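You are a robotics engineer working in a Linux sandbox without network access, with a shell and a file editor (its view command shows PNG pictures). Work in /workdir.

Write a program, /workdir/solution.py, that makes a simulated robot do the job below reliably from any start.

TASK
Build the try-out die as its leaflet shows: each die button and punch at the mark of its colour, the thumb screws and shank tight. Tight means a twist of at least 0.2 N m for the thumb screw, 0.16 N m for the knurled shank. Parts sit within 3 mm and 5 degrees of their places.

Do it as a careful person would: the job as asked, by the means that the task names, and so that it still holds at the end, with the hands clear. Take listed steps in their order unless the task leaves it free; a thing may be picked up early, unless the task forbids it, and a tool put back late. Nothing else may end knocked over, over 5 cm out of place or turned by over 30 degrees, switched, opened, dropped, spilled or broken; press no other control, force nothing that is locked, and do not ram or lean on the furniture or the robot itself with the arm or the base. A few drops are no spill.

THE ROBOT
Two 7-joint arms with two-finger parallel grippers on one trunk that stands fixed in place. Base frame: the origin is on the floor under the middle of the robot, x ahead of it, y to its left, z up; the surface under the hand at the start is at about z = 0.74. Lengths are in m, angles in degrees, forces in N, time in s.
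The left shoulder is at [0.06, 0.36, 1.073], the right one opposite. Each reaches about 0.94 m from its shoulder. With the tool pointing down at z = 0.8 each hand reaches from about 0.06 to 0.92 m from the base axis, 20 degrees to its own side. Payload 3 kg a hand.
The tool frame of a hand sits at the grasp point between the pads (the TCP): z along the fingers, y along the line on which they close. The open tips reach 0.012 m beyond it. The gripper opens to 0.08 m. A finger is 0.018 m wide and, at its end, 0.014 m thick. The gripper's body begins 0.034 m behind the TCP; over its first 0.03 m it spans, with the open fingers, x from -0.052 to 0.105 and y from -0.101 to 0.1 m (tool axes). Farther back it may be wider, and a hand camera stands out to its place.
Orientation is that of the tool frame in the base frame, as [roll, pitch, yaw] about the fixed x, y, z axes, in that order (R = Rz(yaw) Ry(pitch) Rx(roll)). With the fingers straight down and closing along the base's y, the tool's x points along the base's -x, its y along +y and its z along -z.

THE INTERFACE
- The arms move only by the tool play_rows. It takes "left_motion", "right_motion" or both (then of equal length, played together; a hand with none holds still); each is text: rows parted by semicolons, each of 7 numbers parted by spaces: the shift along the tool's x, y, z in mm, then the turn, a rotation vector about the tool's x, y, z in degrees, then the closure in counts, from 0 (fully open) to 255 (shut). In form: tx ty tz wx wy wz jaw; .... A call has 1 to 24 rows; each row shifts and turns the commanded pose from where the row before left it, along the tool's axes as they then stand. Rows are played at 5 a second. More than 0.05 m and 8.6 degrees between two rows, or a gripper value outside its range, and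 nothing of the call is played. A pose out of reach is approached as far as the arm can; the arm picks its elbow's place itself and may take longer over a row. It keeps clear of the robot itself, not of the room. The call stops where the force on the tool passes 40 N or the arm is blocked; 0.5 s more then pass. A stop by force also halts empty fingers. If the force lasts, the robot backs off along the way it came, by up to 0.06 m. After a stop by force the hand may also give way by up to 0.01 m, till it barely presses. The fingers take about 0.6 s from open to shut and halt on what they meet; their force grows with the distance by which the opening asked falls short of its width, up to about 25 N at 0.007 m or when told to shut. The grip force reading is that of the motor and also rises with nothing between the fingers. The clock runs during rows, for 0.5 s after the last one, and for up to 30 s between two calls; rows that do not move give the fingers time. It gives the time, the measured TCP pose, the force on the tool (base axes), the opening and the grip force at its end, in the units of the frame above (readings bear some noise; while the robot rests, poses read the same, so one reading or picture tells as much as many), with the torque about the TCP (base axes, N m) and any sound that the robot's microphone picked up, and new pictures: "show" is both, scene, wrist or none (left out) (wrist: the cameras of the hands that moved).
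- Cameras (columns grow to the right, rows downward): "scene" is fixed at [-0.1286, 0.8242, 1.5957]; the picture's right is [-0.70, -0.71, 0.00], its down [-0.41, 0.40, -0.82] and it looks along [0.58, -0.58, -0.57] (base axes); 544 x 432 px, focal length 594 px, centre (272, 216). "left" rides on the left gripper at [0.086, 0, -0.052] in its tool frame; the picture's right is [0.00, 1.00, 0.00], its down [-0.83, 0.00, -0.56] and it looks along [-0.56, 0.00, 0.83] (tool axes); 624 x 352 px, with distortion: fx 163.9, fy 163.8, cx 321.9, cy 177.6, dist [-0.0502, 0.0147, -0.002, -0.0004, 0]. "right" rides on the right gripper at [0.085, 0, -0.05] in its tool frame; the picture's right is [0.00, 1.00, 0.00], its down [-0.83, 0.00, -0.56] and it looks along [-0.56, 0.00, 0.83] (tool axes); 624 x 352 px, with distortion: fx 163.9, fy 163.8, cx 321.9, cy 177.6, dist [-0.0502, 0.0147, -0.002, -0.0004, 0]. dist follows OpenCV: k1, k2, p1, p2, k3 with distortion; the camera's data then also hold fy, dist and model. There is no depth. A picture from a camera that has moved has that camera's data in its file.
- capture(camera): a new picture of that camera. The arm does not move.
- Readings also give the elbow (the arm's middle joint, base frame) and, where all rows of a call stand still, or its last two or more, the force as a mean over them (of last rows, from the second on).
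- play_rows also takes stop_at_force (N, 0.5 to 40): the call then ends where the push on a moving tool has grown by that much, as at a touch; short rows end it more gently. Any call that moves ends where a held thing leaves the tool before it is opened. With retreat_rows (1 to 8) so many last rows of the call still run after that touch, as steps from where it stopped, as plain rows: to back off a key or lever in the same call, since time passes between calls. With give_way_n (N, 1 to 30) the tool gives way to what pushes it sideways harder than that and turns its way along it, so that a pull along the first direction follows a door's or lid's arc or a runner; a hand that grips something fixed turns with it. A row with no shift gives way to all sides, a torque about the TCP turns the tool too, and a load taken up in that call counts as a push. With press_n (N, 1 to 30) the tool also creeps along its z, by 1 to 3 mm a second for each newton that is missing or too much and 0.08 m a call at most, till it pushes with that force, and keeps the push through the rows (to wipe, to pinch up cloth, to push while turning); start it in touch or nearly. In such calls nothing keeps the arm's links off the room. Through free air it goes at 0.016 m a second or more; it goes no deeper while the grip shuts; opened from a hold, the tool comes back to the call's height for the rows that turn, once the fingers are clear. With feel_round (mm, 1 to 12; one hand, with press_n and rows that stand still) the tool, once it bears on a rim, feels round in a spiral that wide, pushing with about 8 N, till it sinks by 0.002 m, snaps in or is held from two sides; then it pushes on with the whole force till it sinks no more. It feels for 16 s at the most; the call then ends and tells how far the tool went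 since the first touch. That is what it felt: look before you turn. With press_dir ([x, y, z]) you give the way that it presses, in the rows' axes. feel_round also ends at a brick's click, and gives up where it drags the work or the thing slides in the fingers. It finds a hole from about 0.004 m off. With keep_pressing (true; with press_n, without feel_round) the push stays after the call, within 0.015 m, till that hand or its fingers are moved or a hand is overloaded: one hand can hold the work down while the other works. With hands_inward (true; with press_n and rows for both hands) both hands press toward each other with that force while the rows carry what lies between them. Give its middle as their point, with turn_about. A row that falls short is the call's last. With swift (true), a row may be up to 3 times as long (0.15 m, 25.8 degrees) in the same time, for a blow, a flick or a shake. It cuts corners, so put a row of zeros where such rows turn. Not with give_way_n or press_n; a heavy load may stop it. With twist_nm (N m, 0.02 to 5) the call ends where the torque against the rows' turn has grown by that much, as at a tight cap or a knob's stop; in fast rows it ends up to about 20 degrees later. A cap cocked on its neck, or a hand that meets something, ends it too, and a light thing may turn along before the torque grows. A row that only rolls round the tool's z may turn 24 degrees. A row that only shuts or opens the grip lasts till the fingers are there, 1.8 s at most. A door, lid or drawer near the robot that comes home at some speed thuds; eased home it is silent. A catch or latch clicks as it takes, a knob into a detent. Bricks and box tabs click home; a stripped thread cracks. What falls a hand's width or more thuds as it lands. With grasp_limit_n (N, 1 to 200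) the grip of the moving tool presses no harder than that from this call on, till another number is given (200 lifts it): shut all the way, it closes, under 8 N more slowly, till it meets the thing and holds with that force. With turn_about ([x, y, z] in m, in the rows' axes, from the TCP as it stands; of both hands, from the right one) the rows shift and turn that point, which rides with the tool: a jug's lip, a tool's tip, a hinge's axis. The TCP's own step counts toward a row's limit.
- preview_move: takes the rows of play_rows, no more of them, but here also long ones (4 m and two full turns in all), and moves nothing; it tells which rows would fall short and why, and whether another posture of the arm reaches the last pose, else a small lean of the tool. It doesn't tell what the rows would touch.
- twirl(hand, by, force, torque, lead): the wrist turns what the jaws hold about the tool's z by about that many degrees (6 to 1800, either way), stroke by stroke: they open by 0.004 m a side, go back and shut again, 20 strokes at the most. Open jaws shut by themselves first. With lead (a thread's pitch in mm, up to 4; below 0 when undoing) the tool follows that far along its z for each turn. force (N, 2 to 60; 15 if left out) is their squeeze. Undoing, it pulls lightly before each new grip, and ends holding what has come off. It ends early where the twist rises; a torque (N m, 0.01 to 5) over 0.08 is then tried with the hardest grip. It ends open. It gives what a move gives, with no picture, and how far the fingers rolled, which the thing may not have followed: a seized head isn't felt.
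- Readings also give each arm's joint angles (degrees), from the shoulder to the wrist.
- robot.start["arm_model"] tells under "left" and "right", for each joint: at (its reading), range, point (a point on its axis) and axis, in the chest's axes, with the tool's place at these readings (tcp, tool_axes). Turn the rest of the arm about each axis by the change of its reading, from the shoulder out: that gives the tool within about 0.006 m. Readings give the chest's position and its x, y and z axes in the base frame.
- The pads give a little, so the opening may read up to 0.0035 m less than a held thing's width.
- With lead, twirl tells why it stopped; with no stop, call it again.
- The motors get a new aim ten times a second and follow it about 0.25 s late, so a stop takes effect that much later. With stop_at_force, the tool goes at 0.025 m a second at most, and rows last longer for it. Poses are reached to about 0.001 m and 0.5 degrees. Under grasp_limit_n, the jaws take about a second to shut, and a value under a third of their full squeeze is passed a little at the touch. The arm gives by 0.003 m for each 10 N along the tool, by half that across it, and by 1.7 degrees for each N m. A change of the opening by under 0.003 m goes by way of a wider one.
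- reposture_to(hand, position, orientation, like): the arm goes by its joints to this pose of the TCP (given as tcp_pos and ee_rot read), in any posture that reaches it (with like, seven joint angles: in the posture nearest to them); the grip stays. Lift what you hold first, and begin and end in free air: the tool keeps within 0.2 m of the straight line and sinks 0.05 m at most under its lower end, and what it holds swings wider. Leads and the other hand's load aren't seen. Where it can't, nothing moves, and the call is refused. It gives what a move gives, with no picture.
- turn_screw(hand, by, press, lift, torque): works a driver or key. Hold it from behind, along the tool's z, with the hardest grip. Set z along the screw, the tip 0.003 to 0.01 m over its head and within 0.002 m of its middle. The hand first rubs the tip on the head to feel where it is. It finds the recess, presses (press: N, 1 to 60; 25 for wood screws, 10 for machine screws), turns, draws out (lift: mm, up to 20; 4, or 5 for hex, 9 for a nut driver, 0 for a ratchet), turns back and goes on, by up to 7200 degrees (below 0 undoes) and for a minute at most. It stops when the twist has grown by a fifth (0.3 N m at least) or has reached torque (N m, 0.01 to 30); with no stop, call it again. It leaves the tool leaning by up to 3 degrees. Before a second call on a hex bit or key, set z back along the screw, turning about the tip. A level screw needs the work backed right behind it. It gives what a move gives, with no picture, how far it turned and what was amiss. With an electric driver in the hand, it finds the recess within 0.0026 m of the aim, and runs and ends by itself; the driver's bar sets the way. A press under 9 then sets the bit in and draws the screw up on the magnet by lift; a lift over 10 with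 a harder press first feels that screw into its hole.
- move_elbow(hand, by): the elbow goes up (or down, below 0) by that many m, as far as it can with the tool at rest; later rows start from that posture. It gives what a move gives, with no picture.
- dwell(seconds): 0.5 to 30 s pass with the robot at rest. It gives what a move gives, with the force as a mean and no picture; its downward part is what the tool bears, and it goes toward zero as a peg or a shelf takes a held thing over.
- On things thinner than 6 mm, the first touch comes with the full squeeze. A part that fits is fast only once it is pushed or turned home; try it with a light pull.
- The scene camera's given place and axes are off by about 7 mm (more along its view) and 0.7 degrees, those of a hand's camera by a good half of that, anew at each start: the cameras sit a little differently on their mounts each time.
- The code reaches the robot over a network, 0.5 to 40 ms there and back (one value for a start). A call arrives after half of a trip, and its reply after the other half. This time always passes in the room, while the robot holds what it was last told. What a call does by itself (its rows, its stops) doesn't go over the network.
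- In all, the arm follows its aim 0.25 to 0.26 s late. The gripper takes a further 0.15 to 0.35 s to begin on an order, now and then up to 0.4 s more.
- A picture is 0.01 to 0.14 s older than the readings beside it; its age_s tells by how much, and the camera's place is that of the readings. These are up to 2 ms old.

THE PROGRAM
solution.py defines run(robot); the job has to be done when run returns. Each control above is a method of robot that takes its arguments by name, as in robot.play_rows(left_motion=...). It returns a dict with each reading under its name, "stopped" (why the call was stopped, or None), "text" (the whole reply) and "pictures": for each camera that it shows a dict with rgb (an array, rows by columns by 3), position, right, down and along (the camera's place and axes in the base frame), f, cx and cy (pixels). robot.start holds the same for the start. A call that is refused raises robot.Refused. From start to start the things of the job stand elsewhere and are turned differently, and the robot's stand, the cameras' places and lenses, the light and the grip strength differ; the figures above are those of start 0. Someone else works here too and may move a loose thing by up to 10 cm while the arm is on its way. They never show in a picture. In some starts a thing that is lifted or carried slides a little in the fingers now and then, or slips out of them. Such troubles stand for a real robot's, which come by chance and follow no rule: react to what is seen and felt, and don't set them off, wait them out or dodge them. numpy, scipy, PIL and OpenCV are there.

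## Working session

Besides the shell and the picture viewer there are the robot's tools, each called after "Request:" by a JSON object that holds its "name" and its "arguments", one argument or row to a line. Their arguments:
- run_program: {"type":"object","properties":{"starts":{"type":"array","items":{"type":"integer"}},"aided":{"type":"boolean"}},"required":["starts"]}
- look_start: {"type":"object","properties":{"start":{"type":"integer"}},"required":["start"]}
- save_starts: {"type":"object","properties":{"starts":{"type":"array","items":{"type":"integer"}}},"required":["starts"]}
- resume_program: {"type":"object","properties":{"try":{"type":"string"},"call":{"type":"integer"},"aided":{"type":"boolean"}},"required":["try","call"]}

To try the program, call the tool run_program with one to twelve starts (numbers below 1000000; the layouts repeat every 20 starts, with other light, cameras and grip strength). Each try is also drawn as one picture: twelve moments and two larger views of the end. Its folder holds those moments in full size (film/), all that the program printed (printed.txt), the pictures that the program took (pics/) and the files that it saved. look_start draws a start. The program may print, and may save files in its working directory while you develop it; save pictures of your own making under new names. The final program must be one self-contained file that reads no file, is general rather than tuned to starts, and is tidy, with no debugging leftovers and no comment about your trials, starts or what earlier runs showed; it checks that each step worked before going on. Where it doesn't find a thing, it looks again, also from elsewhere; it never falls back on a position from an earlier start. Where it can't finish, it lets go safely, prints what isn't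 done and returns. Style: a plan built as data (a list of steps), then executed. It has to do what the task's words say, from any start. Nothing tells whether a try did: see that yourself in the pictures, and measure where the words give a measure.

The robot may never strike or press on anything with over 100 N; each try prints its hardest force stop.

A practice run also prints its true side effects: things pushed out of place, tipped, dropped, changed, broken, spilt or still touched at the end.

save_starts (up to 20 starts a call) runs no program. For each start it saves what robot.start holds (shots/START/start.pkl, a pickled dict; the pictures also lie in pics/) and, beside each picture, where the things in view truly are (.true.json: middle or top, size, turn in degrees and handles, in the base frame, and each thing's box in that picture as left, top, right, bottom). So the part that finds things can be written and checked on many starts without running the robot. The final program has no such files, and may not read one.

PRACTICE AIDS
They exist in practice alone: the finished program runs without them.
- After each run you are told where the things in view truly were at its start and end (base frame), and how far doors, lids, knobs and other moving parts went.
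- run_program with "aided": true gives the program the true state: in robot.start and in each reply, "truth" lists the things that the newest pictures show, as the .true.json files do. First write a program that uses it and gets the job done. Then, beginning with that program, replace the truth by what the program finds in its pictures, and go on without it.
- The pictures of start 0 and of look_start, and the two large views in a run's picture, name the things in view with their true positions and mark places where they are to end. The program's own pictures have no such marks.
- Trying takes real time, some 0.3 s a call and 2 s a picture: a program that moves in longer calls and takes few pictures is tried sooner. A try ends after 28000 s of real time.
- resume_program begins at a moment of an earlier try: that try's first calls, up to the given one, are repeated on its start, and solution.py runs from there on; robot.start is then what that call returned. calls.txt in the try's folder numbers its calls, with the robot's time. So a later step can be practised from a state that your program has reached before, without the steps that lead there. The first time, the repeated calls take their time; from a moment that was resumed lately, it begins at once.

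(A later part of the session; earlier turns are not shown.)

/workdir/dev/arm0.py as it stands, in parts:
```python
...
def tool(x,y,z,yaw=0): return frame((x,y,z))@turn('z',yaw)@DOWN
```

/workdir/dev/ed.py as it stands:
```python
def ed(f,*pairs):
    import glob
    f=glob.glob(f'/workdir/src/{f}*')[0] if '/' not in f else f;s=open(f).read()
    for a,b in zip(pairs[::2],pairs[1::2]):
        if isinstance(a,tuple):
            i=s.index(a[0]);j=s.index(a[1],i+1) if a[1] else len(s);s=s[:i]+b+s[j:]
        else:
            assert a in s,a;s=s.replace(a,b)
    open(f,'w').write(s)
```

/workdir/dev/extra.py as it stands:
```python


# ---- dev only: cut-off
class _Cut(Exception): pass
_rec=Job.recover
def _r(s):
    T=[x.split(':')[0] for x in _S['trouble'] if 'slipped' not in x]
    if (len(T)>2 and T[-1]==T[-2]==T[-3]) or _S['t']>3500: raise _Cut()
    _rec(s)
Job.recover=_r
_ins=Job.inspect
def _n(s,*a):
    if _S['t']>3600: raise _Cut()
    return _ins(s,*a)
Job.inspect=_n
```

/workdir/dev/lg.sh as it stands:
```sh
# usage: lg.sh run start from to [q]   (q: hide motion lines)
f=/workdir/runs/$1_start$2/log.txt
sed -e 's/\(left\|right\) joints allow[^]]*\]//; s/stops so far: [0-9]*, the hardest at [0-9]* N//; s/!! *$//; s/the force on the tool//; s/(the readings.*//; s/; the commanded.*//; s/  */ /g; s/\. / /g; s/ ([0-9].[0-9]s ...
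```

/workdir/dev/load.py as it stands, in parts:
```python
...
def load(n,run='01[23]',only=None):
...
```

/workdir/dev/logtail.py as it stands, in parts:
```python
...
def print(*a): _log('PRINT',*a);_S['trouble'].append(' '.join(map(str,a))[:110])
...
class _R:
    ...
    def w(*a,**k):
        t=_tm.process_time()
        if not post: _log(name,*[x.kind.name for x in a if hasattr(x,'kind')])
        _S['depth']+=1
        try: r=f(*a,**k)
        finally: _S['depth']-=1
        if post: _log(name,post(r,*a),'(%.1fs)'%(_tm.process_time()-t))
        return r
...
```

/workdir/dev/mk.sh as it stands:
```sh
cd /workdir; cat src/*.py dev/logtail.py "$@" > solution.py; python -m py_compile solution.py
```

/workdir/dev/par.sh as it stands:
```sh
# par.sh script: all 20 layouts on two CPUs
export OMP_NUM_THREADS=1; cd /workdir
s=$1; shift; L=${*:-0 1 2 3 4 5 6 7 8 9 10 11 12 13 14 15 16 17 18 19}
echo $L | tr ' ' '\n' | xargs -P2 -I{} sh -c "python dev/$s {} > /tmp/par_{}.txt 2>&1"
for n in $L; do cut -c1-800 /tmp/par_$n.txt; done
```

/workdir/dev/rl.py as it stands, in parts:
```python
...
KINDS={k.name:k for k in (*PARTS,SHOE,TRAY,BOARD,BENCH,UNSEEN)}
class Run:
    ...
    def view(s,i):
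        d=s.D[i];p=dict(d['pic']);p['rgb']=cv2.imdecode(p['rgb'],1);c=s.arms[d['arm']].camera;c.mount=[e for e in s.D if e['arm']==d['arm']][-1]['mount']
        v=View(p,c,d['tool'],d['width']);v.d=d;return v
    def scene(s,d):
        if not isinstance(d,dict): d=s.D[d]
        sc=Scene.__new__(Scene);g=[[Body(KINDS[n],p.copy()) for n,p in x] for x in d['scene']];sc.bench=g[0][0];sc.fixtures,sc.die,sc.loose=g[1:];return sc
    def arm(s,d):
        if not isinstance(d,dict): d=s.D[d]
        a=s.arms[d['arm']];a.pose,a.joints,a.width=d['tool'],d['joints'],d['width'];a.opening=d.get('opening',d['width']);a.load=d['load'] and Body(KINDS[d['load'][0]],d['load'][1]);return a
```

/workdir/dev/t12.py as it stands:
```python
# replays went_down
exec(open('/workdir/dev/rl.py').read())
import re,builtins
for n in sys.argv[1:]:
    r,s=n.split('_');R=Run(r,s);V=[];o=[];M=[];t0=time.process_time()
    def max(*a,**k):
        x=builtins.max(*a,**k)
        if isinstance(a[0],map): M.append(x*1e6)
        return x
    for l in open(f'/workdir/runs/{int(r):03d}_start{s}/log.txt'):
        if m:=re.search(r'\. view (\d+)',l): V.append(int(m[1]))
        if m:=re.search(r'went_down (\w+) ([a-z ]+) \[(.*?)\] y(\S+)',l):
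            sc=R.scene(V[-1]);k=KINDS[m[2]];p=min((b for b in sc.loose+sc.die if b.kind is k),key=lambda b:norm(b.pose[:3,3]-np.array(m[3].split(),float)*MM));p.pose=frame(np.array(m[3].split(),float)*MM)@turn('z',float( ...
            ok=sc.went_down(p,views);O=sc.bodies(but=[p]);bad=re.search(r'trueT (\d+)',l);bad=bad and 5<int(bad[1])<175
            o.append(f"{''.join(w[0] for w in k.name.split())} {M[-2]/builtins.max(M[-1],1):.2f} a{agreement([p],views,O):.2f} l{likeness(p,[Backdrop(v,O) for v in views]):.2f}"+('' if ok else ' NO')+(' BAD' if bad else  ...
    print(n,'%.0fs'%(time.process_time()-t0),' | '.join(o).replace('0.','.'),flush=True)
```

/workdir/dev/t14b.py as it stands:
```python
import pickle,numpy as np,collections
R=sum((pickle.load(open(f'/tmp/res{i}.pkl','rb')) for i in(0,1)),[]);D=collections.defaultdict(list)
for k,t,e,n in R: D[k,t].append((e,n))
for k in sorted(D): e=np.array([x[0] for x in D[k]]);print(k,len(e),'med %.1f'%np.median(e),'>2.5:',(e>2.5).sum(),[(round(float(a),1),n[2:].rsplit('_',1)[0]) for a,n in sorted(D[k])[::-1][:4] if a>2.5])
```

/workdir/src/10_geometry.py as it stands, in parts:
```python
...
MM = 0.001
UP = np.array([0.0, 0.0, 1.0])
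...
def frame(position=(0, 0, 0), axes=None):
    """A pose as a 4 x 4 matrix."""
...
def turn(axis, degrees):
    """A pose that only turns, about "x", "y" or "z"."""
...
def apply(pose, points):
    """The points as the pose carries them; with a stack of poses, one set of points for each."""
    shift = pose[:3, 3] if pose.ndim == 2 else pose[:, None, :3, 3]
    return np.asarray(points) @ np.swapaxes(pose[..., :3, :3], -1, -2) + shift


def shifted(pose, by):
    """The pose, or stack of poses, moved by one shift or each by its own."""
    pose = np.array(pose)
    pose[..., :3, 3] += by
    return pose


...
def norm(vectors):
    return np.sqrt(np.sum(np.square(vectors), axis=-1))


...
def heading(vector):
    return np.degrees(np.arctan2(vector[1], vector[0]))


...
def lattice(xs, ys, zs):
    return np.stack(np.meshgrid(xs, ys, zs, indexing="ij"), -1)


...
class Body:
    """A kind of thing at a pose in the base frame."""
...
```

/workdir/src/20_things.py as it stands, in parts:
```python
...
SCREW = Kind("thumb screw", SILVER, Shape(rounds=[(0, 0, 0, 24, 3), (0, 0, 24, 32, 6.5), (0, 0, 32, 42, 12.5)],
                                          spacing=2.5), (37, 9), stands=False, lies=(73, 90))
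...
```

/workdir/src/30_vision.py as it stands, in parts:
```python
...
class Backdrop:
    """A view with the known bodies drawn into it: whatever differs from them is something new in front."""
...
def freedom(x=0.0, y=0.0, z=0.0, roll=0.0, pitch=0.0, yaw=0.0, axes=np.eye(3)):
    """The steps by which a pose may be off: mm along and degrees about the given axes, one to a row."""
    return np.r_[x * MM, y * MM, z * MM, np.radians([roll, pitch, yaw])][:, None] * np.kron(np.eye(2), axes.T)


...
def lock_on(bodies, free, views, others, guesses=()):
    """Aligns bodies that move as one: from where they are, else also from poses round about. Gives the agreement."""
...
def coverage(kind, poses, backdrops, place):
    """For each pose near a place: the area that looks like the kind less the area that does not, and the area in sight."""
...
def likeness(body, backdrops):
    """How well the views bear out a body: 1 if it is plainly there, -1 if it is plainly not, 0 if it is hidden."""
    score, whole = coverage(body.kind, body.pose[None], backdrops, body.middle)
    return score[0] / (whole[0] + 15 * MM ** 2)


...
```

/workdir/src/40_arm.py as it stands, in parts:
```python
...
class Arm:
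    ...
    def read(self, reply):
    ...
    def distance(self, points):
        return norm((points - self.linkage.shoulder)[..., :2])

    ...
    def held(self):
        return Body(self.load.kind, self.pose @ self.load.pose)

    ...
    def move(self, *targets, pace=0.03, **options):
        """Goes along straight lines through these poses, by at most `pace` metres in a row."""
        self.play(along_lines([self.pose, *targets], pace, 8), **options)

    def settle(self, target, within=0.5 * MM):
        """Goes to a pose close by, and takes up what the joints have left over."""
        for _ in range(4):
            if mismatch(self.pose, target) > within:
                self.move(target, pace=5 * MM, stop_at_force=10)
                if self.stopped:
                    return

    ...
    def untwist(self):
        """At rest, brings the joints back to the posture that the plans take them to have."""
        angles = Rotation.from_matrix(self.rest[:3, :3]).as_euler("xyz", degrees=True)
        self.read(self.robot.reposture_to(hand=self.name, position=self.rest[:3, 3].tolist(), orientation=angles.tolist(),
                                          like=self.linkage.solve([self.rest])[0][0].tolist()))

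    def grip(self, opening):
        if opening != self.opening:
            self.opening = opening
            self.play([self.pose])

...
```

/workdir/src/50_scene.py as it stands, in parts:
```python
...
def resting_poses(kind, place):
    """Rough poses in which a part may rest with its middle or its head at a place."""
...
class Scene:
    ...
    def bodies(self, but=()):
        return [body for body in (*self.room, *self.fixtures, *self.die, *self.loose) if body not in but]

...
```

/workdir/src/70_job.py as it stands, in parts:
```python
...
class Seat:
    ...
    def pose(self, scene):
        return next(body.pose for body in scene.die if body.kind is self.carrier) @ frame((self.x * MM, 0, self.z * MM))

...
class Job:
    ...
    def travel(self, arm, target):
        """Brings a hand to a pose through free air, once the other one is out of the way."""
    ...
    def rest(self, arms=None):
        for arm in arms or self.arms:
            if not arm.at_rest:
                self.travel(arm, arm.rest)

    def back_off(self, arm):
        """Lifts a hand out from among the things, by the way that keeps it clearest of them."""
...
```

```bash
cd /workdir; export OMP_NUM_THREADS=1; PYTHONPATH=dev python - <<'E'
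from ed import ed
ed('70','''    def lower(self, arm, goal, slide, fall):
''','''    def enter_tip(self, arm, entry, depth):
        """Tries a slim part at one spot after another till its tip goes in. Dragged along, it would swing between the pads."""
        spots = lattice(range(-8, 9, 2), (-1.5, 0, 1.5), [0]).reshape(-1, 3) * MM
        spots = apply(turn("z", heading(entry[:, 1]) + 90), spots[np.argsort(norm(spots * (1, 3, 0)))])
        for spot in spots:
            over = shifted(entry, spot)
            arm.settle(shifted(over, UP * 3 * MM))
            arm.move(shifted(over, -UP * depth), pace=2 * MM, give_way_n=2, stop_at_force=6)
            if arm.pose[2, 3] < entry[2, 3] - depth + 4.5 * MM:
                return True
            arm.move(shifted(arm.pose, UP * 5 * MM), pace=5 * MM)
        return False

    def lower(self, arm, goal, slide, fall):
''',
'''        arm.settle(shifted(tool, UP * (slide - fall + 3 * MM)))
        aim, spirals''','''        entry = shifted(tool, UP * (slide - fall))
        if arm.load.kind.stands or not slide:
            arm.settle(shifted(entry, UP * 3 * MM))
        elif not self.enter_tip(arm, entry, min(slide - fall, 26 * MM)):
            return False
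        aim, spirals''',
"if arm.pose[2, 3] > tool[2, 3] + slide - fall - 3 * MM and","if arm.pose[2, 3] > entry[2, 3] - 3 * MM and",
'''        arm.grip(transfer.opening)
        self.travel(arm, shifted(transfer.grasp''','''        arm.grip(transfer.opening)
        arm.snags.append(transfer.grasp)
        self.travel(arm, shifted(transfer.grasp''',
'''        arm.snags.append(grasp)
        arm.move(*way[-2::-1]''','''        arm.move(*way[-2::-1]''',
'''        self.travel(arm, shifted(start, transfer.way_in[-1]))
        arm.snags.append(start)
''','''        arm.snags.append(start)
        self.travel(arm, shifted(start, transfer.way_in[-1]))
''',
'''default=0)
        self.back_off(arm)
''','''default=0)
        arm.grip(0.04)
        self.back_off(arm)
''',"np.outer((-3, -6), UP)","np.outer((-3, -6, -10, -14), UP)")
ed('50',"< (1.5 * MM if part.kind.stands else 0.8 * MM):","< 1.5 * MM:")
E
cat > /tmp/m.py <<'E'
def estimate(self,held,view):
    seen=Body(held.kind,held.pose);free, slides = freedom(0.1, 0.1, 1), np.outer((-3, -6,-10,-14), UP)
    lock_on([seen], free, [view], [], [shifted(seen.pose, slide * MM) for slide in slides])
    ends = [seen.shape.low * UP, seen.shape.high * UP]
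    return seen.pose if norm(apply(seen.pose, ends) - apply(held.pose, ends)).max() > 2.5 * MM else held.pose
E
time sh dev/par.sh t14.py 0 1 | grep -v _19_; python dev/t14b.py | grep -v "'p"
```

```text
b_18_37_159_thumb-screw before [ 2.7 -0.1 -0.8] after [ 2.7 -0.1 -0.8] T0/9
b_18_45_140_silver-punch before [ 2.6  0.8 -0.3] after [ 2.6  0.8 -0.3] T2/9
b_21_68_113_die-spring before [-0.   0.3 13.6] after [0.  0.2 1.2] T0/0
b_21_68_150_silver-punch before [ 1.  -0.5  2. ] after [ 1.  -0.5  2. ] T0/3
b_21_71_165_thumb-screw before [-0.5 -0.9 11.2] after [-0.5 -0.9  1.8] T0/2
b_21_73_194_thumb-screw before [0.4 0.  2.2] after [0.4 0.  2.2] T0/1
b_21_76_40_black-die-button before [-0.  -0.1  6.1] after [-0.  -0.1  1.4] T0/1
b_21_77_170_thumb-screw before [-3.7 -0.5 -0.5] after [-3.7 -0.5 -0.5] T0/8
b_21_77_179_thumb-screw before [ 0.8  0.4 -0.4] after [ 0.8  0.4 -0.4] T0/6
b_23_103_48_brass-collar before [-0.3 -0.1  2.3] after [-0.3 -0.1  2.3] T0/0
b_23_105_126_silver-punch before [ 3.4 -0.5 -0.1] after [ 3.4 -0.5 -6.7] T0/7
b_23_105_153_thumb-screw before [0.2 0.1 0.8] after [0.2 0.1 0.8] T91/94
b_23_106_65_silver-die-button before [3.  0.2 0.3] after [3.  0.2 0.3] T0/1
b_18_37_160_thumb-screw before [ 2.   0.1 -1.2] after [ 2.   0.1 -1.2] T0/9
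b_18_45_141_silver-punch before [10.2  0.9 -0.6] after [10.2  0.9 -0.6] T0/8
b_21_68_114_die-spring before [-0.5 -0.4  7.6] after [-0.5 -0.4  1.7] T0/0
b_21_71_164_thumb-screw before [-0.2  0.1  3.6] after [-0.2  0.1  3.6] T0/0
b_21_73_193_thumb-screw before [-0.   0.   3.5] after [-0.   0.   3.5] T0/0
b_21_74_81_die-spring before [ 0.6 -0.1  1.9] after [ 0.6 -0.1  1.9] T0/1
b_21_77_169_thumb-screw before [-4.  -0.5 -0.4] after [-4.  -0.5 -0.4] T0/8
b_21_77_178_thumb-screw before [ 0.8  0.  -0.3] after [ 0.8  0.  -0.3] T55/60
b_21_78_54_silver-die-button before [0.8 0.4 2.3] after [0.8 0.4 2.3] T1/0
b_23_105_125_silver-punch before [ 3.8  0.1 -0.1] after [ 3.8  0.1 -0.1] T3/9
b_23_105_127_silver-punch before [ 19.9  -1.4 -24.4] after [ 19.9  -1.4 -24.4] T0/61
b_23_106_121_die-spring before [ 0.7  0.  15.4] after [ 0.6 -0.1  1.5] T0/1
('black punch', 'same') 26 med 0.0 >2.5: 0 []
('black punch', 'slid') 26 med 4.0 >2.5: 17 [(9.6, '21_77_59'), (4.0, '23_98_144'), (4.0, '23_106_180'), (4.0, '23_106_179')]
('gold punch', 'same') 35 med 0.0 >2.5: 0 []
('gold punch', 'slid') 35 med 1.8 >2.5: 14 [(4.0, '23_109_148'), (4.0, '23_109_147'), (4.0, '23_106_171'), (4.0, '23_106_165')]
('other', 'same') 38 med 0.0 >2.5: 0 []
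('other', 'slid') 38 med 1.1 >2.5: 7 [(4.0, '23_106_88'), (4.0, '23_106_80'), (4.0, '23_106_112'), (4.0, '23_101_56')]
('silver punch', 'same') 26 med 0.0 >2.5: 0 []
('silver punch', 'slid') 26 med 4.0 >2.5: 16 [(9.9, '23_98_153'), (4.0, '23_109_171'), (4.0, '23_106_189'), (4.0, '23_106_188')]
('thumb screw', 'same') 36 med 0.0 >2.5: 1 [(9.6, '23_98_209')]
('thumb screw', 'slid') 36 med 4.0 >2.5: 24 [(9.6, '23_98_209'), (4.0, '23_98_179'), (4.0, '23_98_171'), (4.0, '23_98_170')]
real	1m0.525s
user	1m53.952s
sys	0m0.472s
```

```bash
cd /workdir; export OMP_NUM_THREADS=1; PYTHONPATH=dev python - <<'E'
from ed import ed
ed('70',"np.outer((-3, -6, -10, -14), UP)","np.outer((-3, -6, -10, -14) if seen.kind.stands else (-3, -6), UP)")
E
cat > dev/t15.py <<'E'
# rival ratio at went_down
exec(open('/workdir/dev/rl.py').read())
import re
for n in sys.argv[1:]:
    r,s=n.split('_');R=Run(r,s);V=[];o=[];t0=time.process_time()
    for l in open(f'/workdir/runs/{int(r):03d}_start{s}/log.txt'):
        if m:=re.search(r'\. view (\d+)',l): V.append(int(m[1]))
        if m:=re.search(r'went_down (\w+) ([a-z ]+) \[(.*?)\] y(\S+)',l):
            sc=R.scene(V[-1]);k=KINDS[m[2]]
            if not k.is_round: continue
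            p=min((b for b in sc.loose+sc.die if b.kind is k),key=lambda b:norm(b.pose[:3,3]-np.array(m[3].split(),float)*MM));p.pose=frame(np.array(m[3].split(),float)*MM)@turn('z',float(m[4]));views=[R.view(i) for i in V[-3:]]
            O=sc.bodies(but=[p]);B=[Backdrop(v,O) for v in views];bad=re.search(r'trueT (\d+)',l);bad=bad and 5<int(bad[1])<175
            a=coverage(k,p.pose[None],B,p.middle)[0][0]*1e6;P=resting_poses(k,p.sight);b=coverage(k,P,B,p.middle)[0].max()*1e6
            if b>1.15*a or bad: o.append(f"{''.join(w[0] for w in k.name.split())} {a:.0f}/{b:.0f}"+(' BAD' if bad else ''))
    print(n,'%.0fs'%(time.process_time()-t0),' | '.join(o),flush=True)
E
time sh dev/par.sh t15.py 23_105 23_107 23_98 23_101 23_106 23_109 21_77 21_68 21_73 21_74
```

```text
23_105 12s sp 243/574 BAD
23_107 13s ts 199/258 BAD
23_98 12s 
23_101 12s 
23_106 12s 
23_109 12s 
21_77 12s ts 228/298 BAD
21_68 12s 
21_73 12s 
21_74 12s 
real	1m9.734s
user	2m7.588s
sys	0m2.330s
```

```bash
cd /workdir; export OMP_NUM_THREADS=1; PYTHONPATH=dev python - <<'E'
from ed import ed
ed('50','''neither gone, nor cocked, nor stuck higher up."""''','''not gone, cocked, stuck higher up or lying across its seat."""''',
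'''        return is_down and likeness(part, backdrops) > (0.6 if part.kind is SCREW else 0.3)
''','''        areas = coverage(part.kind, np.array([part.pose, *resting_poses(part.kind, part.sight)]), backdrops, part.middle)[0]
        lies_across = part.kind.is_round and areas.max() > 1.22 * areas[0] + 10 * MM ** 2
        return is_down and not lies_across and likeness(part, backdrops) > (0.6 if part.kind is SCREW else 0.3)
''')
E
sh dev/mk.sh dev/extra.py; python dev/t12.py 23_105 | tr '|' '\n' | tail -7; sh dev/par.sh p2.py 3 2; sh dev/lg.sh 023 103 905 960 | grep -v "view\|find_die" | tail -22 | head -12;  sh dev/lg.sh 023 107 1840 1880 | grep -v "view\|find_die" | head -12
```

```text
 tp .37 a.70 l.92 
 ts .55 a.55 l.84 
 ts .45 a.46 l.85 
 ts .66 a.55 l.84 
 ts .51 a.64 l.80 
 ks .71 a.57 l.71 
 ks .77 a.61 l.74
3 1 [ 292. -616.] 45s ts T90 r11 w25 L18/80 f0
2 1 [ 651. -210.] 38s gdb T90 l12 w16 L30/60 f4
 909.2 confirm_die die shoe [ 275.9 -598.1 740 ] y54.4 t0.0 err [-0.1 -0.1 -0.5] trueT 0
 911.2  play_ r 5 stop_=10 [ 263.5 -620.8 895.1] F [-0.5, 0.9, -0.1] w 14.0
 916.6  play_ r 24 give_=2 stop_=10 [ 262.9 -620.3 851.5] F [0.1, 1.0, -0.4] w 14.0
 917.5  play_ r 2 give_=2 stop_=10 [ 263 -620.3 849.6] F [0.7, 0.0, -0.1] w 14.0
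 917.5 lower True
 917.5 let_go
 919.1  play_ r 1 [ 263 -620.3 849.7] F [-0.3, 0.7, -0.5] w 24.0 [-144 27 86 153 -36 53 -155.]
 920.8  play_ r 5 [ 267 -625.4 868 ] F [-0.1, 0.4, -0.5] w 24.0 [-148 28 91 152 -34 56 -155.]
 920.8 holds True gold punch [ 261.4 -618.3 779.5] y129.2 t0.0 err [ -0.6 -0.3 -68 ] trueT 1 off [0 0 0.]
 922.7  play_ r 1 [ 267.1 -625.3 868 ] F [0.3, 0.5, -0.4] w 79.8 [-148 28 91 152 -34 56 -155.]
 928.4  play_ r 24 [ 328.1 -448 1073.6] F [0.5, 0.2, -0.1] w 79.8 [-138 49 138 147 -33 100 -6.]
 930.1  play_ r 6 [ 360.8 -395.6 1073.3] F [-0.8, 1.2, 0.9] w 79.8 [-137 62 139 156 -36 81 27.]
1845.8  play_ l 24 [680.5 7.1 856.7] F [-0.7, -0.4, -1.3] w 24.3 [ 1 51 37 85 -34 56 -107.]
1848.5  play_ l 10 [618.2 -49.9 907.9] F [-0.1, 0.3, -2.0] w 24.3 [ -2 47 49 91 -39 60 -152.]
1849.9  move_ l 1 by=0.03645347739308358 [618.4 -49.7 907.5] F [-0.6, -0.5, -2.0] w 24.3
1850.9 lock_on knurled shank 0.43
1850.9 check_load knurled shank [618.6 -49.9 872.1] y150.8 t0.3 hold [ 0.2 0 34.9] y180.0 t180.0
1850.9 confirm_die die shoe [616.7 -49 740 ] y-89.1 t0.0 err [-0.3 -0 -0.5] trueT 0
1853.1  play_ l 5 stop_=10 [616.3 -48.5 894.3] F [0.6, -0.4, -2.0] w 24.3
1853.8  play_ l 1 stop_=10 [616.8 -49.2 893.9] F [0.3, -0.8, -1.1] w 24.3
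1855.9  play_ l 8 give_=2 stop_=10 [616.3 -48.9 883.3] F [0.5, -1.5, -2.9] w 24.3
1855.9 lower True
1855.9 let_go
1857.2  play_ l 1 [616.3 -48.9 883.3] F [0.1, 0.3, 0.9] w 34.4 [ 18 39 22 93 -18 51 -163.]
```

```bash
cd /workdir; grep "repos" runs/02[13]_start*/log.txt | sed 's/  */ /g' | cut -c1-60,250-420 | head -20; sh dev/lg.sh 023 103 930 1050 | grep "\]$" | grep -v "lock\|holds\|plan\|check\|stop_" | cut -c1-110 | sed 's/F \[[^]]*\]//' | head -40
```

```text
runs/021_start83/log.txt: 755.9 . repos r 1 posit=[0.3601439523014366, -7.040210003971509] [ 360.1 -395.2 1072.4] F [0.0, -0.5, 0.4] w 79.9
runs/023_start103/log.txt: 507.9 . repos r 1 posit=[0.36024451, -7.168196473815215] [ 360. -396.5 1073.2] F [-0.4, 0.5, 0.2] w 80.1
runs/023_start103/log.txt: 938.0 . repos r 1 posit=[0.36024451, -7.168196473815215] [ 360.6 -396. 1072.8] F [0.2, -0.1, 0.1] w 79.8
runs/023_start103/log.txt:1040.2 . repos r 1 posit=[0.36024451, -7.168196473815215] [ 360.3 -396.4 1072.9] F [0.7, -0.2, -0.2] w 79.7
 930.1  play_ r 6 [ 360.8 -395.6 1073.3]  w 79.8 [-137 62 139 156 -36 81 27.]
 943.4  play_ r 24 [ 228.8 -587.7 933.1]  w 79.8 [ 22 -60 -75 154 -47 89 -144.]
 944.4  play_ r 2 [ 229.1 -588.4 910.4]  w 79.8 [ 23 -58 -79 154 -50 86 -144.]
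 953.3  play_ r 24 [ 310.6 -666.5 930.1]  w 79.8 [-41 -12 -10 156 -3 36 -5.]
 954.4  play_ r 3 [ 312 -667 884.9]  w 79.8 [-40 -4 -11 157 -2 28 -4.]
 957.1  play_ r 4 [ 286.3 -714.1 883.8]  w 79.8 [-42 -1 -15 153 -1 28 -27.]
 969.0  play_ r 23 [ 667.6 -377.5 864.6]  w 79.8 [-14 27 13 115 -9 39 -41.]
 972.5  play_ r 8 [ 687.3 -356.8 863.2]  w 79.8 [-19 31 20 110 -16 42 -80.]
 976.7  play_ r 12 [ 568.4 -340.2 863 ]  w 79.8 [ -37 18 38 135 -21 32 -148.]
 984.8  play_ r 1 [ 568.4 -340.1 862.9]  w 29.3 [ -37 18 38 135 -21 32 -148.]
 990.1  play_ r 24 [ 599.7 -421.3 845.1]  w 29.3 [ 5 20 -13 136 -30 14 39.]
 991.7  play_ r 5 [ 604.5 -435.4 842.8]  w 29.3 [ 14 22 -23 136 -27 10 67.]
 996.4  play_ r 1 [ 604 -435.1 813.5]  w 13.9 [ 15 26 -23 135 -27 6 68.]
 999.0  play_ r 10 [ 603.5 -434.6 844.9]  w 13.9 [ 14 21 -22 136 -30 10 69.]
1006.1  play_ r 24 [ 380.4 -575.3 864.6]  w 13.9 [-138 45 82 156 -50 33 -56.]
1009.0  play_ r 12 [ 275.7 -600.1 906.4]  w 13.9 [-161 57 98 156 -47 66 -101.]
1022.8  play_ r 1 [ 275.7 -600.9 848.7]  w 24.1 [-153 42 86 158 -42 48 -109.]
1024.5  play_ r 5 [ 275.1 -608 867.1]  w 24.1 [-156 43 90 157 -41 52 -110.]
1025.8  play_ r 1 [ 275 -607.9 867.1]  w 79.7 [-156 43 90 157 -41 52 -110.]
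1031.3  play_ r 24 [ 348.7 -417.7 1073.6]  w 79.7 [-136 55 139 151 -35 91 20.]
1032.5  play_ r 3 [ 360.8 -396.1 1073.2]  w 79.7 [-138 62 139 156 -36 81 26.]
1044.1  play_ r 15 [ 346.4 -667.1 888 ]  w 79.7 [-20 -2 -27 152 -2 29 -46.]
1047.6  play_ r 8 [ 325.1 -648.1 889.3]  w 79.7 [-24 -6 -25 158 -5 28 1.]
```

```bash
cd /workdir; export OMP_NUM_THREADS=1; PYTHONPATH=dev python - <<'E'
from ed import ed
ed('60',"(0.335 - arm.distance(points)) / 0.02)","(0.385 - arm.distance(points)) / 0.04)")
ed('70','''                with contextlib.suppress(Trouble):
                    self.rest([arm])
                if arm.pose[2, 3] > arm.rest[2, 3] - 0.08:
                    arm.untwist()
''','''                with contextlib.suppress(Trouble):
                    self.rest([arm])
                if arm.pose[2, 3] > arm.rest[2, 3] - 0.08:
                    with contextlib.suppress(self.robot.Refused):
                        arm.untwist()
''')
E
sh dev/par.sh p2.py 3 15; sh dev/mk.sh dev/extra.py
```

```text
3 1 [ 292. -616.] 45s ts T90 r11 w25 L18/80 f0
15 3 [588. -71.] 30s 
```

Request:
{"name": "run_program", "arguments": {
  "starts": [123,125,110,111,112,113,114,115,116,117],
  "aided": true
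}}

```text
start 123: the program ran to its end; ended at 1826 s after 843 calls; force stops 0; side effects: none; picture: runs/024_start123/film.png
truly, at the start (base frame, m): die shoe middle [0.276, -0.598, 0.792], turned 54.0 degrees; gold die button middle [0.521, -0.266, 0.762], turned -20.0 degrees; gold punch middle [0.748, -0.371, 0.769], turned 128.0 degrees; black die button middle [0.66, -0.181, 0.75], turned -21.0 degrees; black punch middle [0.605, -0.437, 0.781], turned -87.0 degrees; silver die button middle [0.536, -0.223, 0.75], turned -7.0 degrees; silver punch middle [0.741, -0.28, 0.769], turned -50.0 degrees; brass collar middle [0.612, -0.148, 0.748], turned -45.0 degrees; die spring middle [0.768, -0.305, 0.755], turned -68.0 degrees; brass collar middle [0.394, -0.348, 0.748], turned -103.0 degrees; die spring middle [0.789, -0.364, 0.755], turned -47.0 degrees; punch plate middle [0.079, -0.769, 0.768], turned -142.0 degrees; top plate middle [0.123, -0.825, 0.775], turned -142.0 degrees; thumb screw middle [0.506, -0.398, 0.773], turned -123.0 degrees; thumb screw middle [0.458, -0.515, 0.752], turned 136.0 degrees; knurled shank middle [0.613, -0.369, 0.772], turned -106.0 degrees
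truly, at the end (base frame, m): die shoe middle [0.296, -0.615, 0.792], turned 39.0 degrees; gold die button middle [0.277, -0.631, 0.764], turned 33.0 degrees; gold punch middle [0.277, -0.63, 0.809], turned -119.0 degrees; black die button middle [0.297, -0.614, 0.764], turned -21.0 degrees; black punch middle [0.296, -0.615, 0.809], turned -107.0 degrees; silver die button middle [0.316, -0.599, 0.764], turned 103.0 degrees; silver punch middle [0.316, -0.599, 0.809], turned -75.0 degrees; brass collar middle [0.356, -0.567, 0.77], turned -116.0 degrees; die spring middle [0.356, -0.566, 0.803], turned -112.0 degrees; brass collar middle [0.238, -0.662, 0.77], turned -144.0 degrees; die spring middle [0.237, -0.662, 0.803], turned -102.0 degrees; guide plate middle [0.296, -0.615, 0.783], turned 39.0 degrees; punch plate middle [0.296, -0.615, 0.824], turned 39.0 degrees; top plate middle [0.296, -0.615, 0.843], turned -142.0 degrees; thumb screw middle [0.334, -0.585, 0.843], turned -51.0 degrees; thumb screw middle [0.259, -0.645, 0.843], turned 72.0 degrees
cpu 216 1 ['The die is built.']

start 125: the program ran to its end; ended at 2029 s after 994 calls; force stops 0; side effects: none; picture: runs/024_start125/film.png
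truly, at the start (base frame, m): die shoe middle [0.601, -0.16, 0.792], turned -84.0 degrees; gold die button middle [0.522, 0.206, 0.75], turned -163.0 degrees; gold punch middle [0.73, 0.278, 0.783], turned -90.0 degrees; black die button middle [0.533, 0.362, 0.75], turned 79.0 degrees; black punch middle [0.786, 0.209, 0.769], turned 18.0 degrees; silver die button middle [0.558, 0.297, 0.762], turned 28.0 degrees; silver punch middle [0.715, 0.365, 0.77], turned -47.0 degrees; brass collar middle [0.621, 0.419, 0.748], turned -22.0 degrees; die spring middle [0.667, 0.048, 0.755], turned 91.0 degrees; brass collar middle [0.619, 0.046, 0.748], turned -106.0 degrees; die spring middle [0.678, 0.248, 0.767], turned -73.0 degrees; guide plate middle [0.728, -0.435, 0.767], turned -87.0 degrees; punch plate middle [0.584, -0.442, 0.768], turned -87.0 degrees; top plate middle [0.656, -0.439, 0.775], turned -87.0 degrees; thumb screw middle [0.611, 0.1, 0.761], turned -40.0 degrees; thumb screw middle [0.651, 0.107, 0.754], turned 39.0 degrees
truly, at the end (base frame, m): die shoe middle [0.606, -0.12, 0.792], turned -89.0 degrees; die spring middle [0.605, -0.044, 0.803], turned 134.0 degrees; brass collar middle [0.605, -0.044, 0.77], turned -140.0 degrees; die spring middle [0.607, -0.195, 0.803], turned 66.0 degrees; guide plate middle [0.606, -0.12, 0.783], turned -89.0 degrees; punch plate middle [0.606, -0.12, 0.824], turned -89.0 degrees; top plate middle [0.606, -0.12, 0.843], turned -90.0 degrees; thumb screw middle [0.606, -0.168, 0.843], turned 57.0 degrees; thumb screw middle [0.605, -0.072, 0.843], turned -97.0 degrees; knurled shank middle [0.606, -0.12, 0.866], turned 44.0 degrees; plate board middle [0.656, -0.439, 0.751], turned -87.0 degrees
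cpu 233 2 ['fit the top plate: the top plate slipped', 'The die is built.']

start 110: the program ran to its end; ended at 1873 s after 878 calls; force stops 0; side effects: none; picture: runs/024_start110/film.png
truly, at the start (base frame, m): die shoe middle [0.623, -0.214, 0.792], turned 125.0 degrees; gold die button middle [0.53, 0.087, 0.75], turned 164.0 degrees; gold punch middle [0.76, 0.196, 0.769], turned -58.0 degrees; black die button middle [0.583, 0.233, 0.762], turned -90.0 degrees; black punch middle [0.761, 0.107, 0.769], turned 92.0 degrees; silver die button middle [0.545, 0.196, 0.75], turned 127.0 degrees; silver punch middle [0.73, 0.228, 0.783], turned -90.0 degrees; brass collar middle [0.81, 0.038, 0.748], turned 154.0 degrees; die spring middle [0.823, 0.126, 0.755], turned 108.0 degrees; brass collar middle [0.786, 0.243, 0.748], turned -165.0 degrees; die spring middle [0.718, 0.281, 0.751], turned -178.0 degrees; guide plate middle [0.756, -0.551, 0.767], turned -95.0 degrees; punch plate middle [0.613, -0.539, 0.768], turned -95.0 degrees; top plate middle [0.685, -0.545, 0.775], turned -95.0 degrees; thumb screw middle [0.604, -0.032, 0.761], turned 159.0 degrees; thumb screw middle [0.691, -0.005, 0.761], turned -25.0 degrees
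truly, at the end (base frame, m): die shoe middle [0.602, -0.178, 0.792], turned 85.0 degrees; gold die button middle [0.6, -0.203, 0.764], turned -122.0 degrees; gold punch middle [0.6, -0.203, 0.809], turned -81.0 degrees; black die button middle [0.602, -0.178, 0.764], turned 176.0 degrees; black punch middle [0.602, -0.179, 0.809], turned 173.0 degrees; silver die button middle [0.605, -0.154, 0.764], turned 175.0 degrees; silver punch middle [0.604, -0.154, 0.809], turned 161.0 degrees; brass collar middle [0.596, -0.254, 0.77], turned -135.0 degrees; die spring middle [0.596, -0.255, 0.803], turned 73.0 degrees; brass collar middle [0.609, -0.103, 0.77], turned 146.0 degrees; die spring middle [0.609, -0.103, 0.803], turned 19.0 degrees; guide plate middle [0.602, -0.179, 0.783], turned 85.0 degrees; punch plate middle [0.602, -0.179, 0.824], turned -95.0 degrees; top plate middle [0.602, -0.179, 0.843], turned -95.0 degrees; thumb screw middle [0.598, -0.226, 0.843], turned 168.0 degrees; thumb screw middle [0.606, -0.131, 0.843], turned 85.0 degrees
cpu 205 1 ['The die is built.']

start 111: the program ran to its end; ended at 2057 s after 990 calls; force stops 0; side effects: none; picture: runs/024_start111/film.png
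truly, at the start (base frame, m): die shoe middle [0.621, -0.164, 0.792], turned -44.0 degrees; gold die button middle [0.599, 0.125, 0.762], turned 8.0 degrees; gold punch middle [0.7, 0.171, 0.758], turned -54.0 degrees; black die button middle [0.577, 0.287, 0.75], turned -67.0 degrees; black punch middle [0.711, 0.067, 0.781], turned 178.0 degrees; silver die button middle [0.58, 0.164, 0.762], turned -36.0 degrees; silver punch middle [0.8, 0.224, 0.769], turned 124.0 degrees; brass collar middle [0.711, 0.268, 0.754], turned 56.0 degrees; die spring middle [0.533, 0.124, 0.755], turned 15.0 degrees; brass collar middle [0.637, 0.324, 0.748], turned -134.0 degrees; die spring middle [0.778, 0.283, 0.755], turned 124.0 degrees; guide plate middle [0.727, -0.538, 0.767], turned -90.0 degrees; punch plate middle [0.654, -0.375, 0.753], turned 101.0 degrees; top plate middle [0.808, -0.553, 0.753], turned -78.0 degrees; thumb screw middle [0.631, 0.048, 0.775], turned -90.0 degrees; thumb screw middle [0.684, -0.019, 0.761], turned 160.0 degrees
truly, at the end (base frame, m): die shoe middle [0.592, -0.112, 0.792], turned -89.0 degrees; die spring middle [0.591, -0.036, 0.803], turned 120.0 degrees; die spring middle [0.595, -0.189, 0.803], turned -35.0 degrees; guide plate middle [0.592, -0.112, 0.783], turned -89.0 degrees; punch plate middle [0.592, -0.113, 0.824], turned 91.0 degrees; top plate middle [0.592, -0.113, 0.843], turned 91.0 degrees; thumb screw middle [0.591, -0.065, 0.843], turned 10.0 degrees; thumb screw middle [0.593, -0.161, 0.843], turned 57.0 degrees; knurled shank middle [0.592, -0.113, 0.866], turned -31.0 degrees
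cpu 305 2 ['fit the punch plate: the punch plate slipped', 'The die is built.']

start 112: the program ran to its end; ended at 1278 s after 731 calls; force stops 0; side effects: none; picture: runs/024_start112/film.png
truly, at the start (base frame, m): die shoe middle [0.61, -0.135, 0.792], turned -64.0 degrees; gold die button middle [0.544, 0.191, 0.75], turned -31.0 degrees; gold punch middle [0.801, 0.27, 0.769], turned 64.0 degrees; black die button middle [0.606, 0.37, 0.75], turned -89.0 degrees; black punch middle [0.768, 0.215, 0.769], turned 13.0 degrees; silver die button middle [0.583, 0.288, 0.762], turned -90.0 degrees; silver punch middle [0.763, 0.344, 0.769], turned -156.0 degrees; brass collar middle [0.571, 0.413, 0.748], turned 124.0 degrees; die spring middle [0.827, 0.325, 0.755], turned 106.0 degrees; brass collar middle [0.617, 0.274, 0.76], turned -172.0 degrees; die spring middle [0.632, 0.031, 0.755], turned -47.0 degrees; guide plate middle [0.761, -0.442, 0.767], turned -87.0 degrees; punch plate middle [0.618, -0.45, 0.768], turned -87.0 degrees; top plate middle [0.689, -0.446, 0.775], turned -87.0 degrees; thumb screw middle [0.631, 0.148, 0.775], turned -90.0 degrees; thumb screw middle [0.679, 0.148, 0.775], turned -90.0 degrees
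truly, at the end (base frame, m): die shoe middle [0.6, -0.115, 0.792], turned -92.0 degrees; gold punch middle [0.601, -0.09, 0.81], turned -20.0 degrees; black punch middle [0.681, -0.003, 0.769], turned -63.0 degrees; silver punch middle [0.763, 0.344, 0.769], turned -156.0 degrees; brass collar middle [0.597, -0.191, 0.77], turned -52.0 degrees; die spring middle [0.598, -0.191, 0.803], turned -153.0 degrees; brass collar middle [0.604, -0.039, 0.77], turned 104.0 degrees; die spring middle [0.604, -0.04, 0.803], turned -167.0 degrees; guide plate middle [0.6, -0.116, 0.783], turned -92.0 degrees; punch plate middle [0.6, -0.115, 0.824], turned -92.0 degrees; top plate middle [0.689, -0.446, 0.775], turned -87.0 degrees; thumb screw middle [0.631, 0.148, 0.775], turned -90.0 degrees; thumb screw middle [0.679, 0.148, 0.775], turned -90.0 degrees; knurled shank middle [0.669, 0.229, 0.772], turned -124.0 degrees; plate board middle [0.689, -0.446, 0.751], turned -87.0 degrees; spares carton middle [0.878, -0.255, 1.185], turned -90.0 degrees
cpu 230 6 ['fit the black punch: no black punch is to be seen', "CRASH n(T)>2 and T[-1]==T[-2]==T[-3]) or _S['t']>3500: raise"]

start 113: the program ran to its end; ended at 2128 s after 1040 calls; force stops 0; side effects: none; picture: runs/024_start113/film.png
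truly, at the start (base frame, m): die shoe middle [0.614, -0.075, 0.792], turned 121.0 degrees; gold die button middle [0.531, 0.305, 0.75], turned -56.0 degrees; gold punch middle [0.758, 0.315, 0.769], turned 39.0 degrees; black die button middle [0.607, 0.43, 0.748], turned 178.0 degrees; black punch middle [0.777, 0.224, 0.769], turned -60.0 degrees; silver die button middle [0.539, 0.351, 0.748], turned 110.0 degrees; silver punch middle [0.793, 0.42, 0.769], turned -143.0 degrees; brass collar middle [0.576, 0.132, 0.748], turned 57.0 degrees; die spring middle [0.781, 0.378, 0.751], turned -90.0 degrees; brass collar middle [0.557, 0.079, 0.748], turned 1.0 degrees; die spring middle [0.691, 0.48, 0.755], turned 7.0 degrees; guide plate middle [0.737, -0.391, 0.767], turned -92.0 degrees; punch plate middle [0.593, -0.387, 0.768], turned -92.0 degrees; top plate middle [0.665, -0.389, 0.775], turned -92.0 degrees; thumb screw middle [0.631, 0.198, 0.775], turned -90.0 degrees; thumb screw middle [0.707, 0.154, 0.761], turned 142.0 degrees
truly, at the end (base frame, m): die shoe middle [0.627, -0.006, 0.792], turned 71.0 degrees; gold punch middle [0.619, -0.03, 0.809], turned -165.0 degrees; black punch middle [0.627, -0.006, 0.809], turned 106.0 degrees; silver punch middle [0.635, 0.017, 0.809], turned -151.0 degrees; brass collar middle [0.651, 0.066, 0.77], turned -134.0 degrees; die spring middle [0.603, -0.078, 0.803], turned -78.0 degrees; die spring middle [0.651, 0.066, 0.803], turned 85.0 degrees; guide plate middle [0.627, -0.006, 0.783], turned 71.0 degrees; punch plate middle [0.627, -0.006, 0.824], turned -109.0 degrees; top plate middle [0.627, -0.007, 0.843], turned -108.0 degrees; thumb screw middle [0.642, 0.039, 0.843], turned 28.0 degrees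; thumb screw middle [0.612, -0.052, 0.843], turned -16.0 degrees; knurled shank middle [0.627, -0.007, 0.866], turned 155.0 degrees; plate board middle [0.665, -0.389, 0.751], turned -92.0 degrees
cpu 283 3 ['fit the thumb screw: the thumb screw slipped', 'The die is built.']

start 114: the program ran to its end; ended at 1879 s after 814 calls; force stops 0; side effects: none; picture: runs/024_start114/film.png
truly, at the start (base frame, m): die shoe middle [0.623, -0.11, 0.792], turned -70.0 degrees; gold die button middle [0.557, 0.227, 0.762], turned 37.0 degrees; gold punch middle [0.806, 0.245, 0.769], turned -32.0 degrees; black die button middle [0.573, 0.355, 0.762], turned 176.0 degrees; black punch middle [0.748, 0.129, 0.781], turned 21.0 degrees; silver die button middle [0.583, 0.288, 0.762], turned -90.0 degrees; silver punch middle [0.73, 0.328, 0.783], turned -90.0 degrees; brass collar middle [0.529, 0.327, 0.748], turned -65.0 degrees; die spring middle [0.661, 0.122, 0.767], turned -79.0 degrees; brass collar middle [0.746, 0.375, 0.748], turned -81.0 degrees; die spring middle [0.605, 0.175, 0.767], turned -172.0 degrees; guide plate middle [0.733, -0.446, 0.767], turned -93.0 degrees; punch plate middle [0.532, -0.414, 0.746], turned 90.0 degrees; top plate middle [0.661, -0.443, 0.775], turned -93.0 degrees; thumb screw middle [0.618, 0.052, 0.761], turned 58.0 degrees; thumb screw middle [0.683, 0.067, 0.761], turned -64.0 degrees
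truly, at the end (base frame, m): die shoe middle [0.59, -0.096, 0.792], turned -88.0 degrees; brass collar middle [0.588, -0.02, 0.77], turned -153.0 degrees; die spring middle [0.588, -0.021, 0.803], turned -82.0 degrees; die spring middle [0.592, -0.171, 0.803], turned 125.0 degrees; guide plate middle [0.59, -0.096, 0.783], turned -88.0 degrees; punch plate middle [0.59, -0.096, 0.824], turned 92.0 degrees; top plate middle [0.59, -0.097, 0.843], turned -88.0 degrees; thumb screw middle [0.592, -0.144, 0.843], turned -45.0 degrees; thumb screw middle [0.588, -0.048, 0.843], turned 81.0 degrees; knurled shank middle [0.59, -0.097, 0.866], turned -115.0 degrees; plate board middle [0.661, -0.443, 0.751], turned -93.0 degrees
cpu 256 1 ['The die is built.']

start 115: the program ran to its end; ended at 1884 s after 889 calls; force stops 0; side effects: none; picture: runs/024_start115/film.png
truly, at the start (base frame, m): die shoe middle [0.615, -0.047, 0.792], turned -33.0 degrees; gold die button middle [0.536, 0.301, 0.75], turned -139.0 degrees; gold punch middle [0.783, 0.302, 0.769], turned 129.0 degrees; black die button middle [0.609, 0.471, 0.75], turned -133.0 degrees; black punch middle [0.785, 0.234, 0.769], turned -33.0 degrees; silver die button middle [0.562, 0.339, 0.762], turned -115.0 degrees; silver punch middle [0.794, 0.386, 0.769], turned 15.0 degrees; brass collar middle [0.62, 0.094, 0.748], turned -170.0 degrees; die spring middle [0.829, 0.359, 0.755], turned -74.0 degrees; brass collar middle [0.584, 0.153, 0.748], turned 99.0 degrees; die spring middle [0.689, 0.438, 0.755], turned -36.0 degrees; guide plate middle [0.727, -0.403, 0.767], turned -97.0 degrees; punch plate middle [0.584, -0.386, 0.768], turned -97.0 degrees; top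 plate middle [0.655, -0.395, 0.775], turned -97.0 degrees; thumb screw middle [0.638, 0.165, 0.761], turned -111.0 degrees; thumb screw middle [0.695, 0.178, 0.773], turned 65.0 degrees
truly, at the end (base frame, m): die shoe middle [0.596, -0.059, 0.792], turned -95.0 degrees; die spring middle [0.601, 0.017, 0.803], turned -168.0 degrees; die spring middle [0.59, -0.134, 0.803], turned 140.0 degrees; guide plate middle [0.596, -0.059, 0.783], turned -95.0 degrees; punch plate middle [0.596, -0.059, 0.824], turned -95.0 degrees; top plate middle [0.596, -0.059, 0.843], turned -95.0 degrees; thumb screw middle [0.592, -0.107, 0.843], turned -56.0 degrees; thumb screw middle [0.6, -0.011, 0.843], turned -109.0 degrees; knurled shank middle [0.596, -0.059, 0.866], turned -133.0 degrees; plate board middle [0.655, -0.395, 0.751], turned -97.0 degrees
cpu 208 1 ['The die is built.']

start 116: the program ran to its end; ended at 1910 s after 898 calls; force stops 0; side effects: none; picture: runs/024_start116/film.png
truly, at the start (base frame, m): die shoe middle [0.618, -0.106, 0.792], turned -158.0 degrees; gold die button middle [0.569, 0.217, 0.762], turned 51.0 degrees; gold punch middle [0.697, 0.252, 0.758], turned -112.0 degrees; black die button middle [0.562, 0.422, 0.75], turned 125.0 degrees; black punch middle [0.73, 0.228, 0.783], turned -90.0 degrees; silver die button middle [0.526, 0.275, 0.75], turned 35.0 degrees; silver punch middle [0.701, 0.334, 0.781], turned -37.0 degrees; brass collar middle [0.806, 0.295, 0.748], turned -120.0 degrees; die spring middle [0.701, 0.085, 0.755], turned -46.0 degrees; brass collar middle [0.532, 0.236, 0.748], turned -7.0 degrees; die spring middle [0.668, 0.416, 0.755], turned 177.0 degrees; guide plate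 middle [0.704, -0.443, 0.767], turned -90.0 degrees; punch plate middle [0.56, -0.444, 0.768], turned -90.0 degrees; top plate middle [0.655, -0.285, 0.753], turned -150.0 degrees; thumb screw middle [0.627, 0.119, 0.773], turned -23.0 degrees; thumb screw middle [0.679, 0.148, 0.775], turned -90.0 degrees
truly, at the end (base frame, m): die shoe middle [0.626, -0.051, 0.792], turned -116.0 degrees; gold die button middle [0.637, -0.029, 0.764], turned -43.0 degrees; gold punch middle [0.637, -0.029, 0.809], turned 101.0 degrees; black die button middle [0.626, -0.051, 0.764], turned 142.0 degrees; black punch middle [0.626, -0.051, 0.809], turned 125.0 degrees; silver die button middle [0.616, -0.074, 0.764], turned 106.0 degrees; silver punch middle [0.615, -0.074, 0.809], turned -161.0 degrees; brass collar middle [0.593, -0.12, 0.77], turned -57.0 degrees; die spring middle [0.659, 0.017, 0.803], turned -177.0 degrees; brass collar middle [0.659, 0.018, 0.77], turned -118.0 degrees; die spring middle [0.594, -0.12, 0.803], turned -11.0 degrees; guide plate middle [0.626, -0.052, 0.783], turned -116.0 degrees; punch plate middle [0.626, -0.051, 0.824], turned -116.0 degrees; top plate middle [0.626, -0.051, 0.843], turned -116.0 degrees; thumb screw middle [0.605, -0.094, 0.843], turned -168.0 degrees; thumb screw middle [0.647, -0.008, 0.843], turned 22.0 degrees
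cpu 233 1 ['The die is built.']

start 117: the program ran to its end; ended at 1886 s after 867 calls; force stops 0; side effects: none; picture: runs/024_start117/film.png
truly, at the start (base frame, m): die shoe middle [0.618, -0.106, 0.792], turned 113.0 degrees; gold die button middle [0.531, 0.269, 0.75], turned 45.0 degrees; gold punch middle [0.73, 0.278, 0.783], turned -90.0 degrees; black die button middle [0.595, 0.387, 0.75], turned -23.0 degrees; black punch middle [0.772, 0.167, 0.769], turned 121.0 degrees; silver die button middle [0.583, 0.288, 0.762], turned -90.0 degrees; silver punch middle [0.79, 0.382, 0.769], turned -168.0 degrees; brass collar middle [0.768, 0.225, 0.748], turned 122.0 degrees; die spring middle [0.683, 0.342, 0.767], turned 30.0 degrees; brass collar middle [0.8, 0.298, 0.748], turned -159.0 degrees; die spring middle [0.556, 0.095, 0.755], turned -33.0 degrees; guide plate middle [0.705, -0.435, 0.767], turned -88.0 degrees; punch plate middle [0.561, -0.441, 0.768], turned -88.0 degrees; top plate middle [0.633, -0.438, 0.775], turned -88.0 degrees; thumb screw middle [0.634, 0.093, 0.748], turned 83.0 degrees; thumb screw middle [0.701, 0.149, 0.774], turned -45.0 degrees
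truly, at the end (base frame, m): die shoe middle [0.589, -0.12, 0.792], turned 93.0 degrees; die spring middle [0.585, -0.045, 0.803], turned -177.0 degrees; die spring middle [0.593, -0.197, 0.803], turned 56.0 degrees; guide plate middle [0.589, -0.121, 0.783], turned 93.0 degrees; punch plate middle [0.589, -0.121, 0.824], turned 93.0 degrees; top plate middle [0.589, -0.121, 0.843], turned -87.0 degrees; thumb screw middle [0.591, -0.168, 0.843], turned 113.0 degrees; thumb screw middle [0.586, -0.073, 0.843], turned -175.0 degrees; knurled shank middle [0.589, -0.121, 0.866], turned 63.0 degrees; plate board middle [0.633, -0.438, 0.751], turned -88.0 degrees
cpu 237 2 ['fit the gold die button: the gold die button is no longer wh', 'The die is built.']
```

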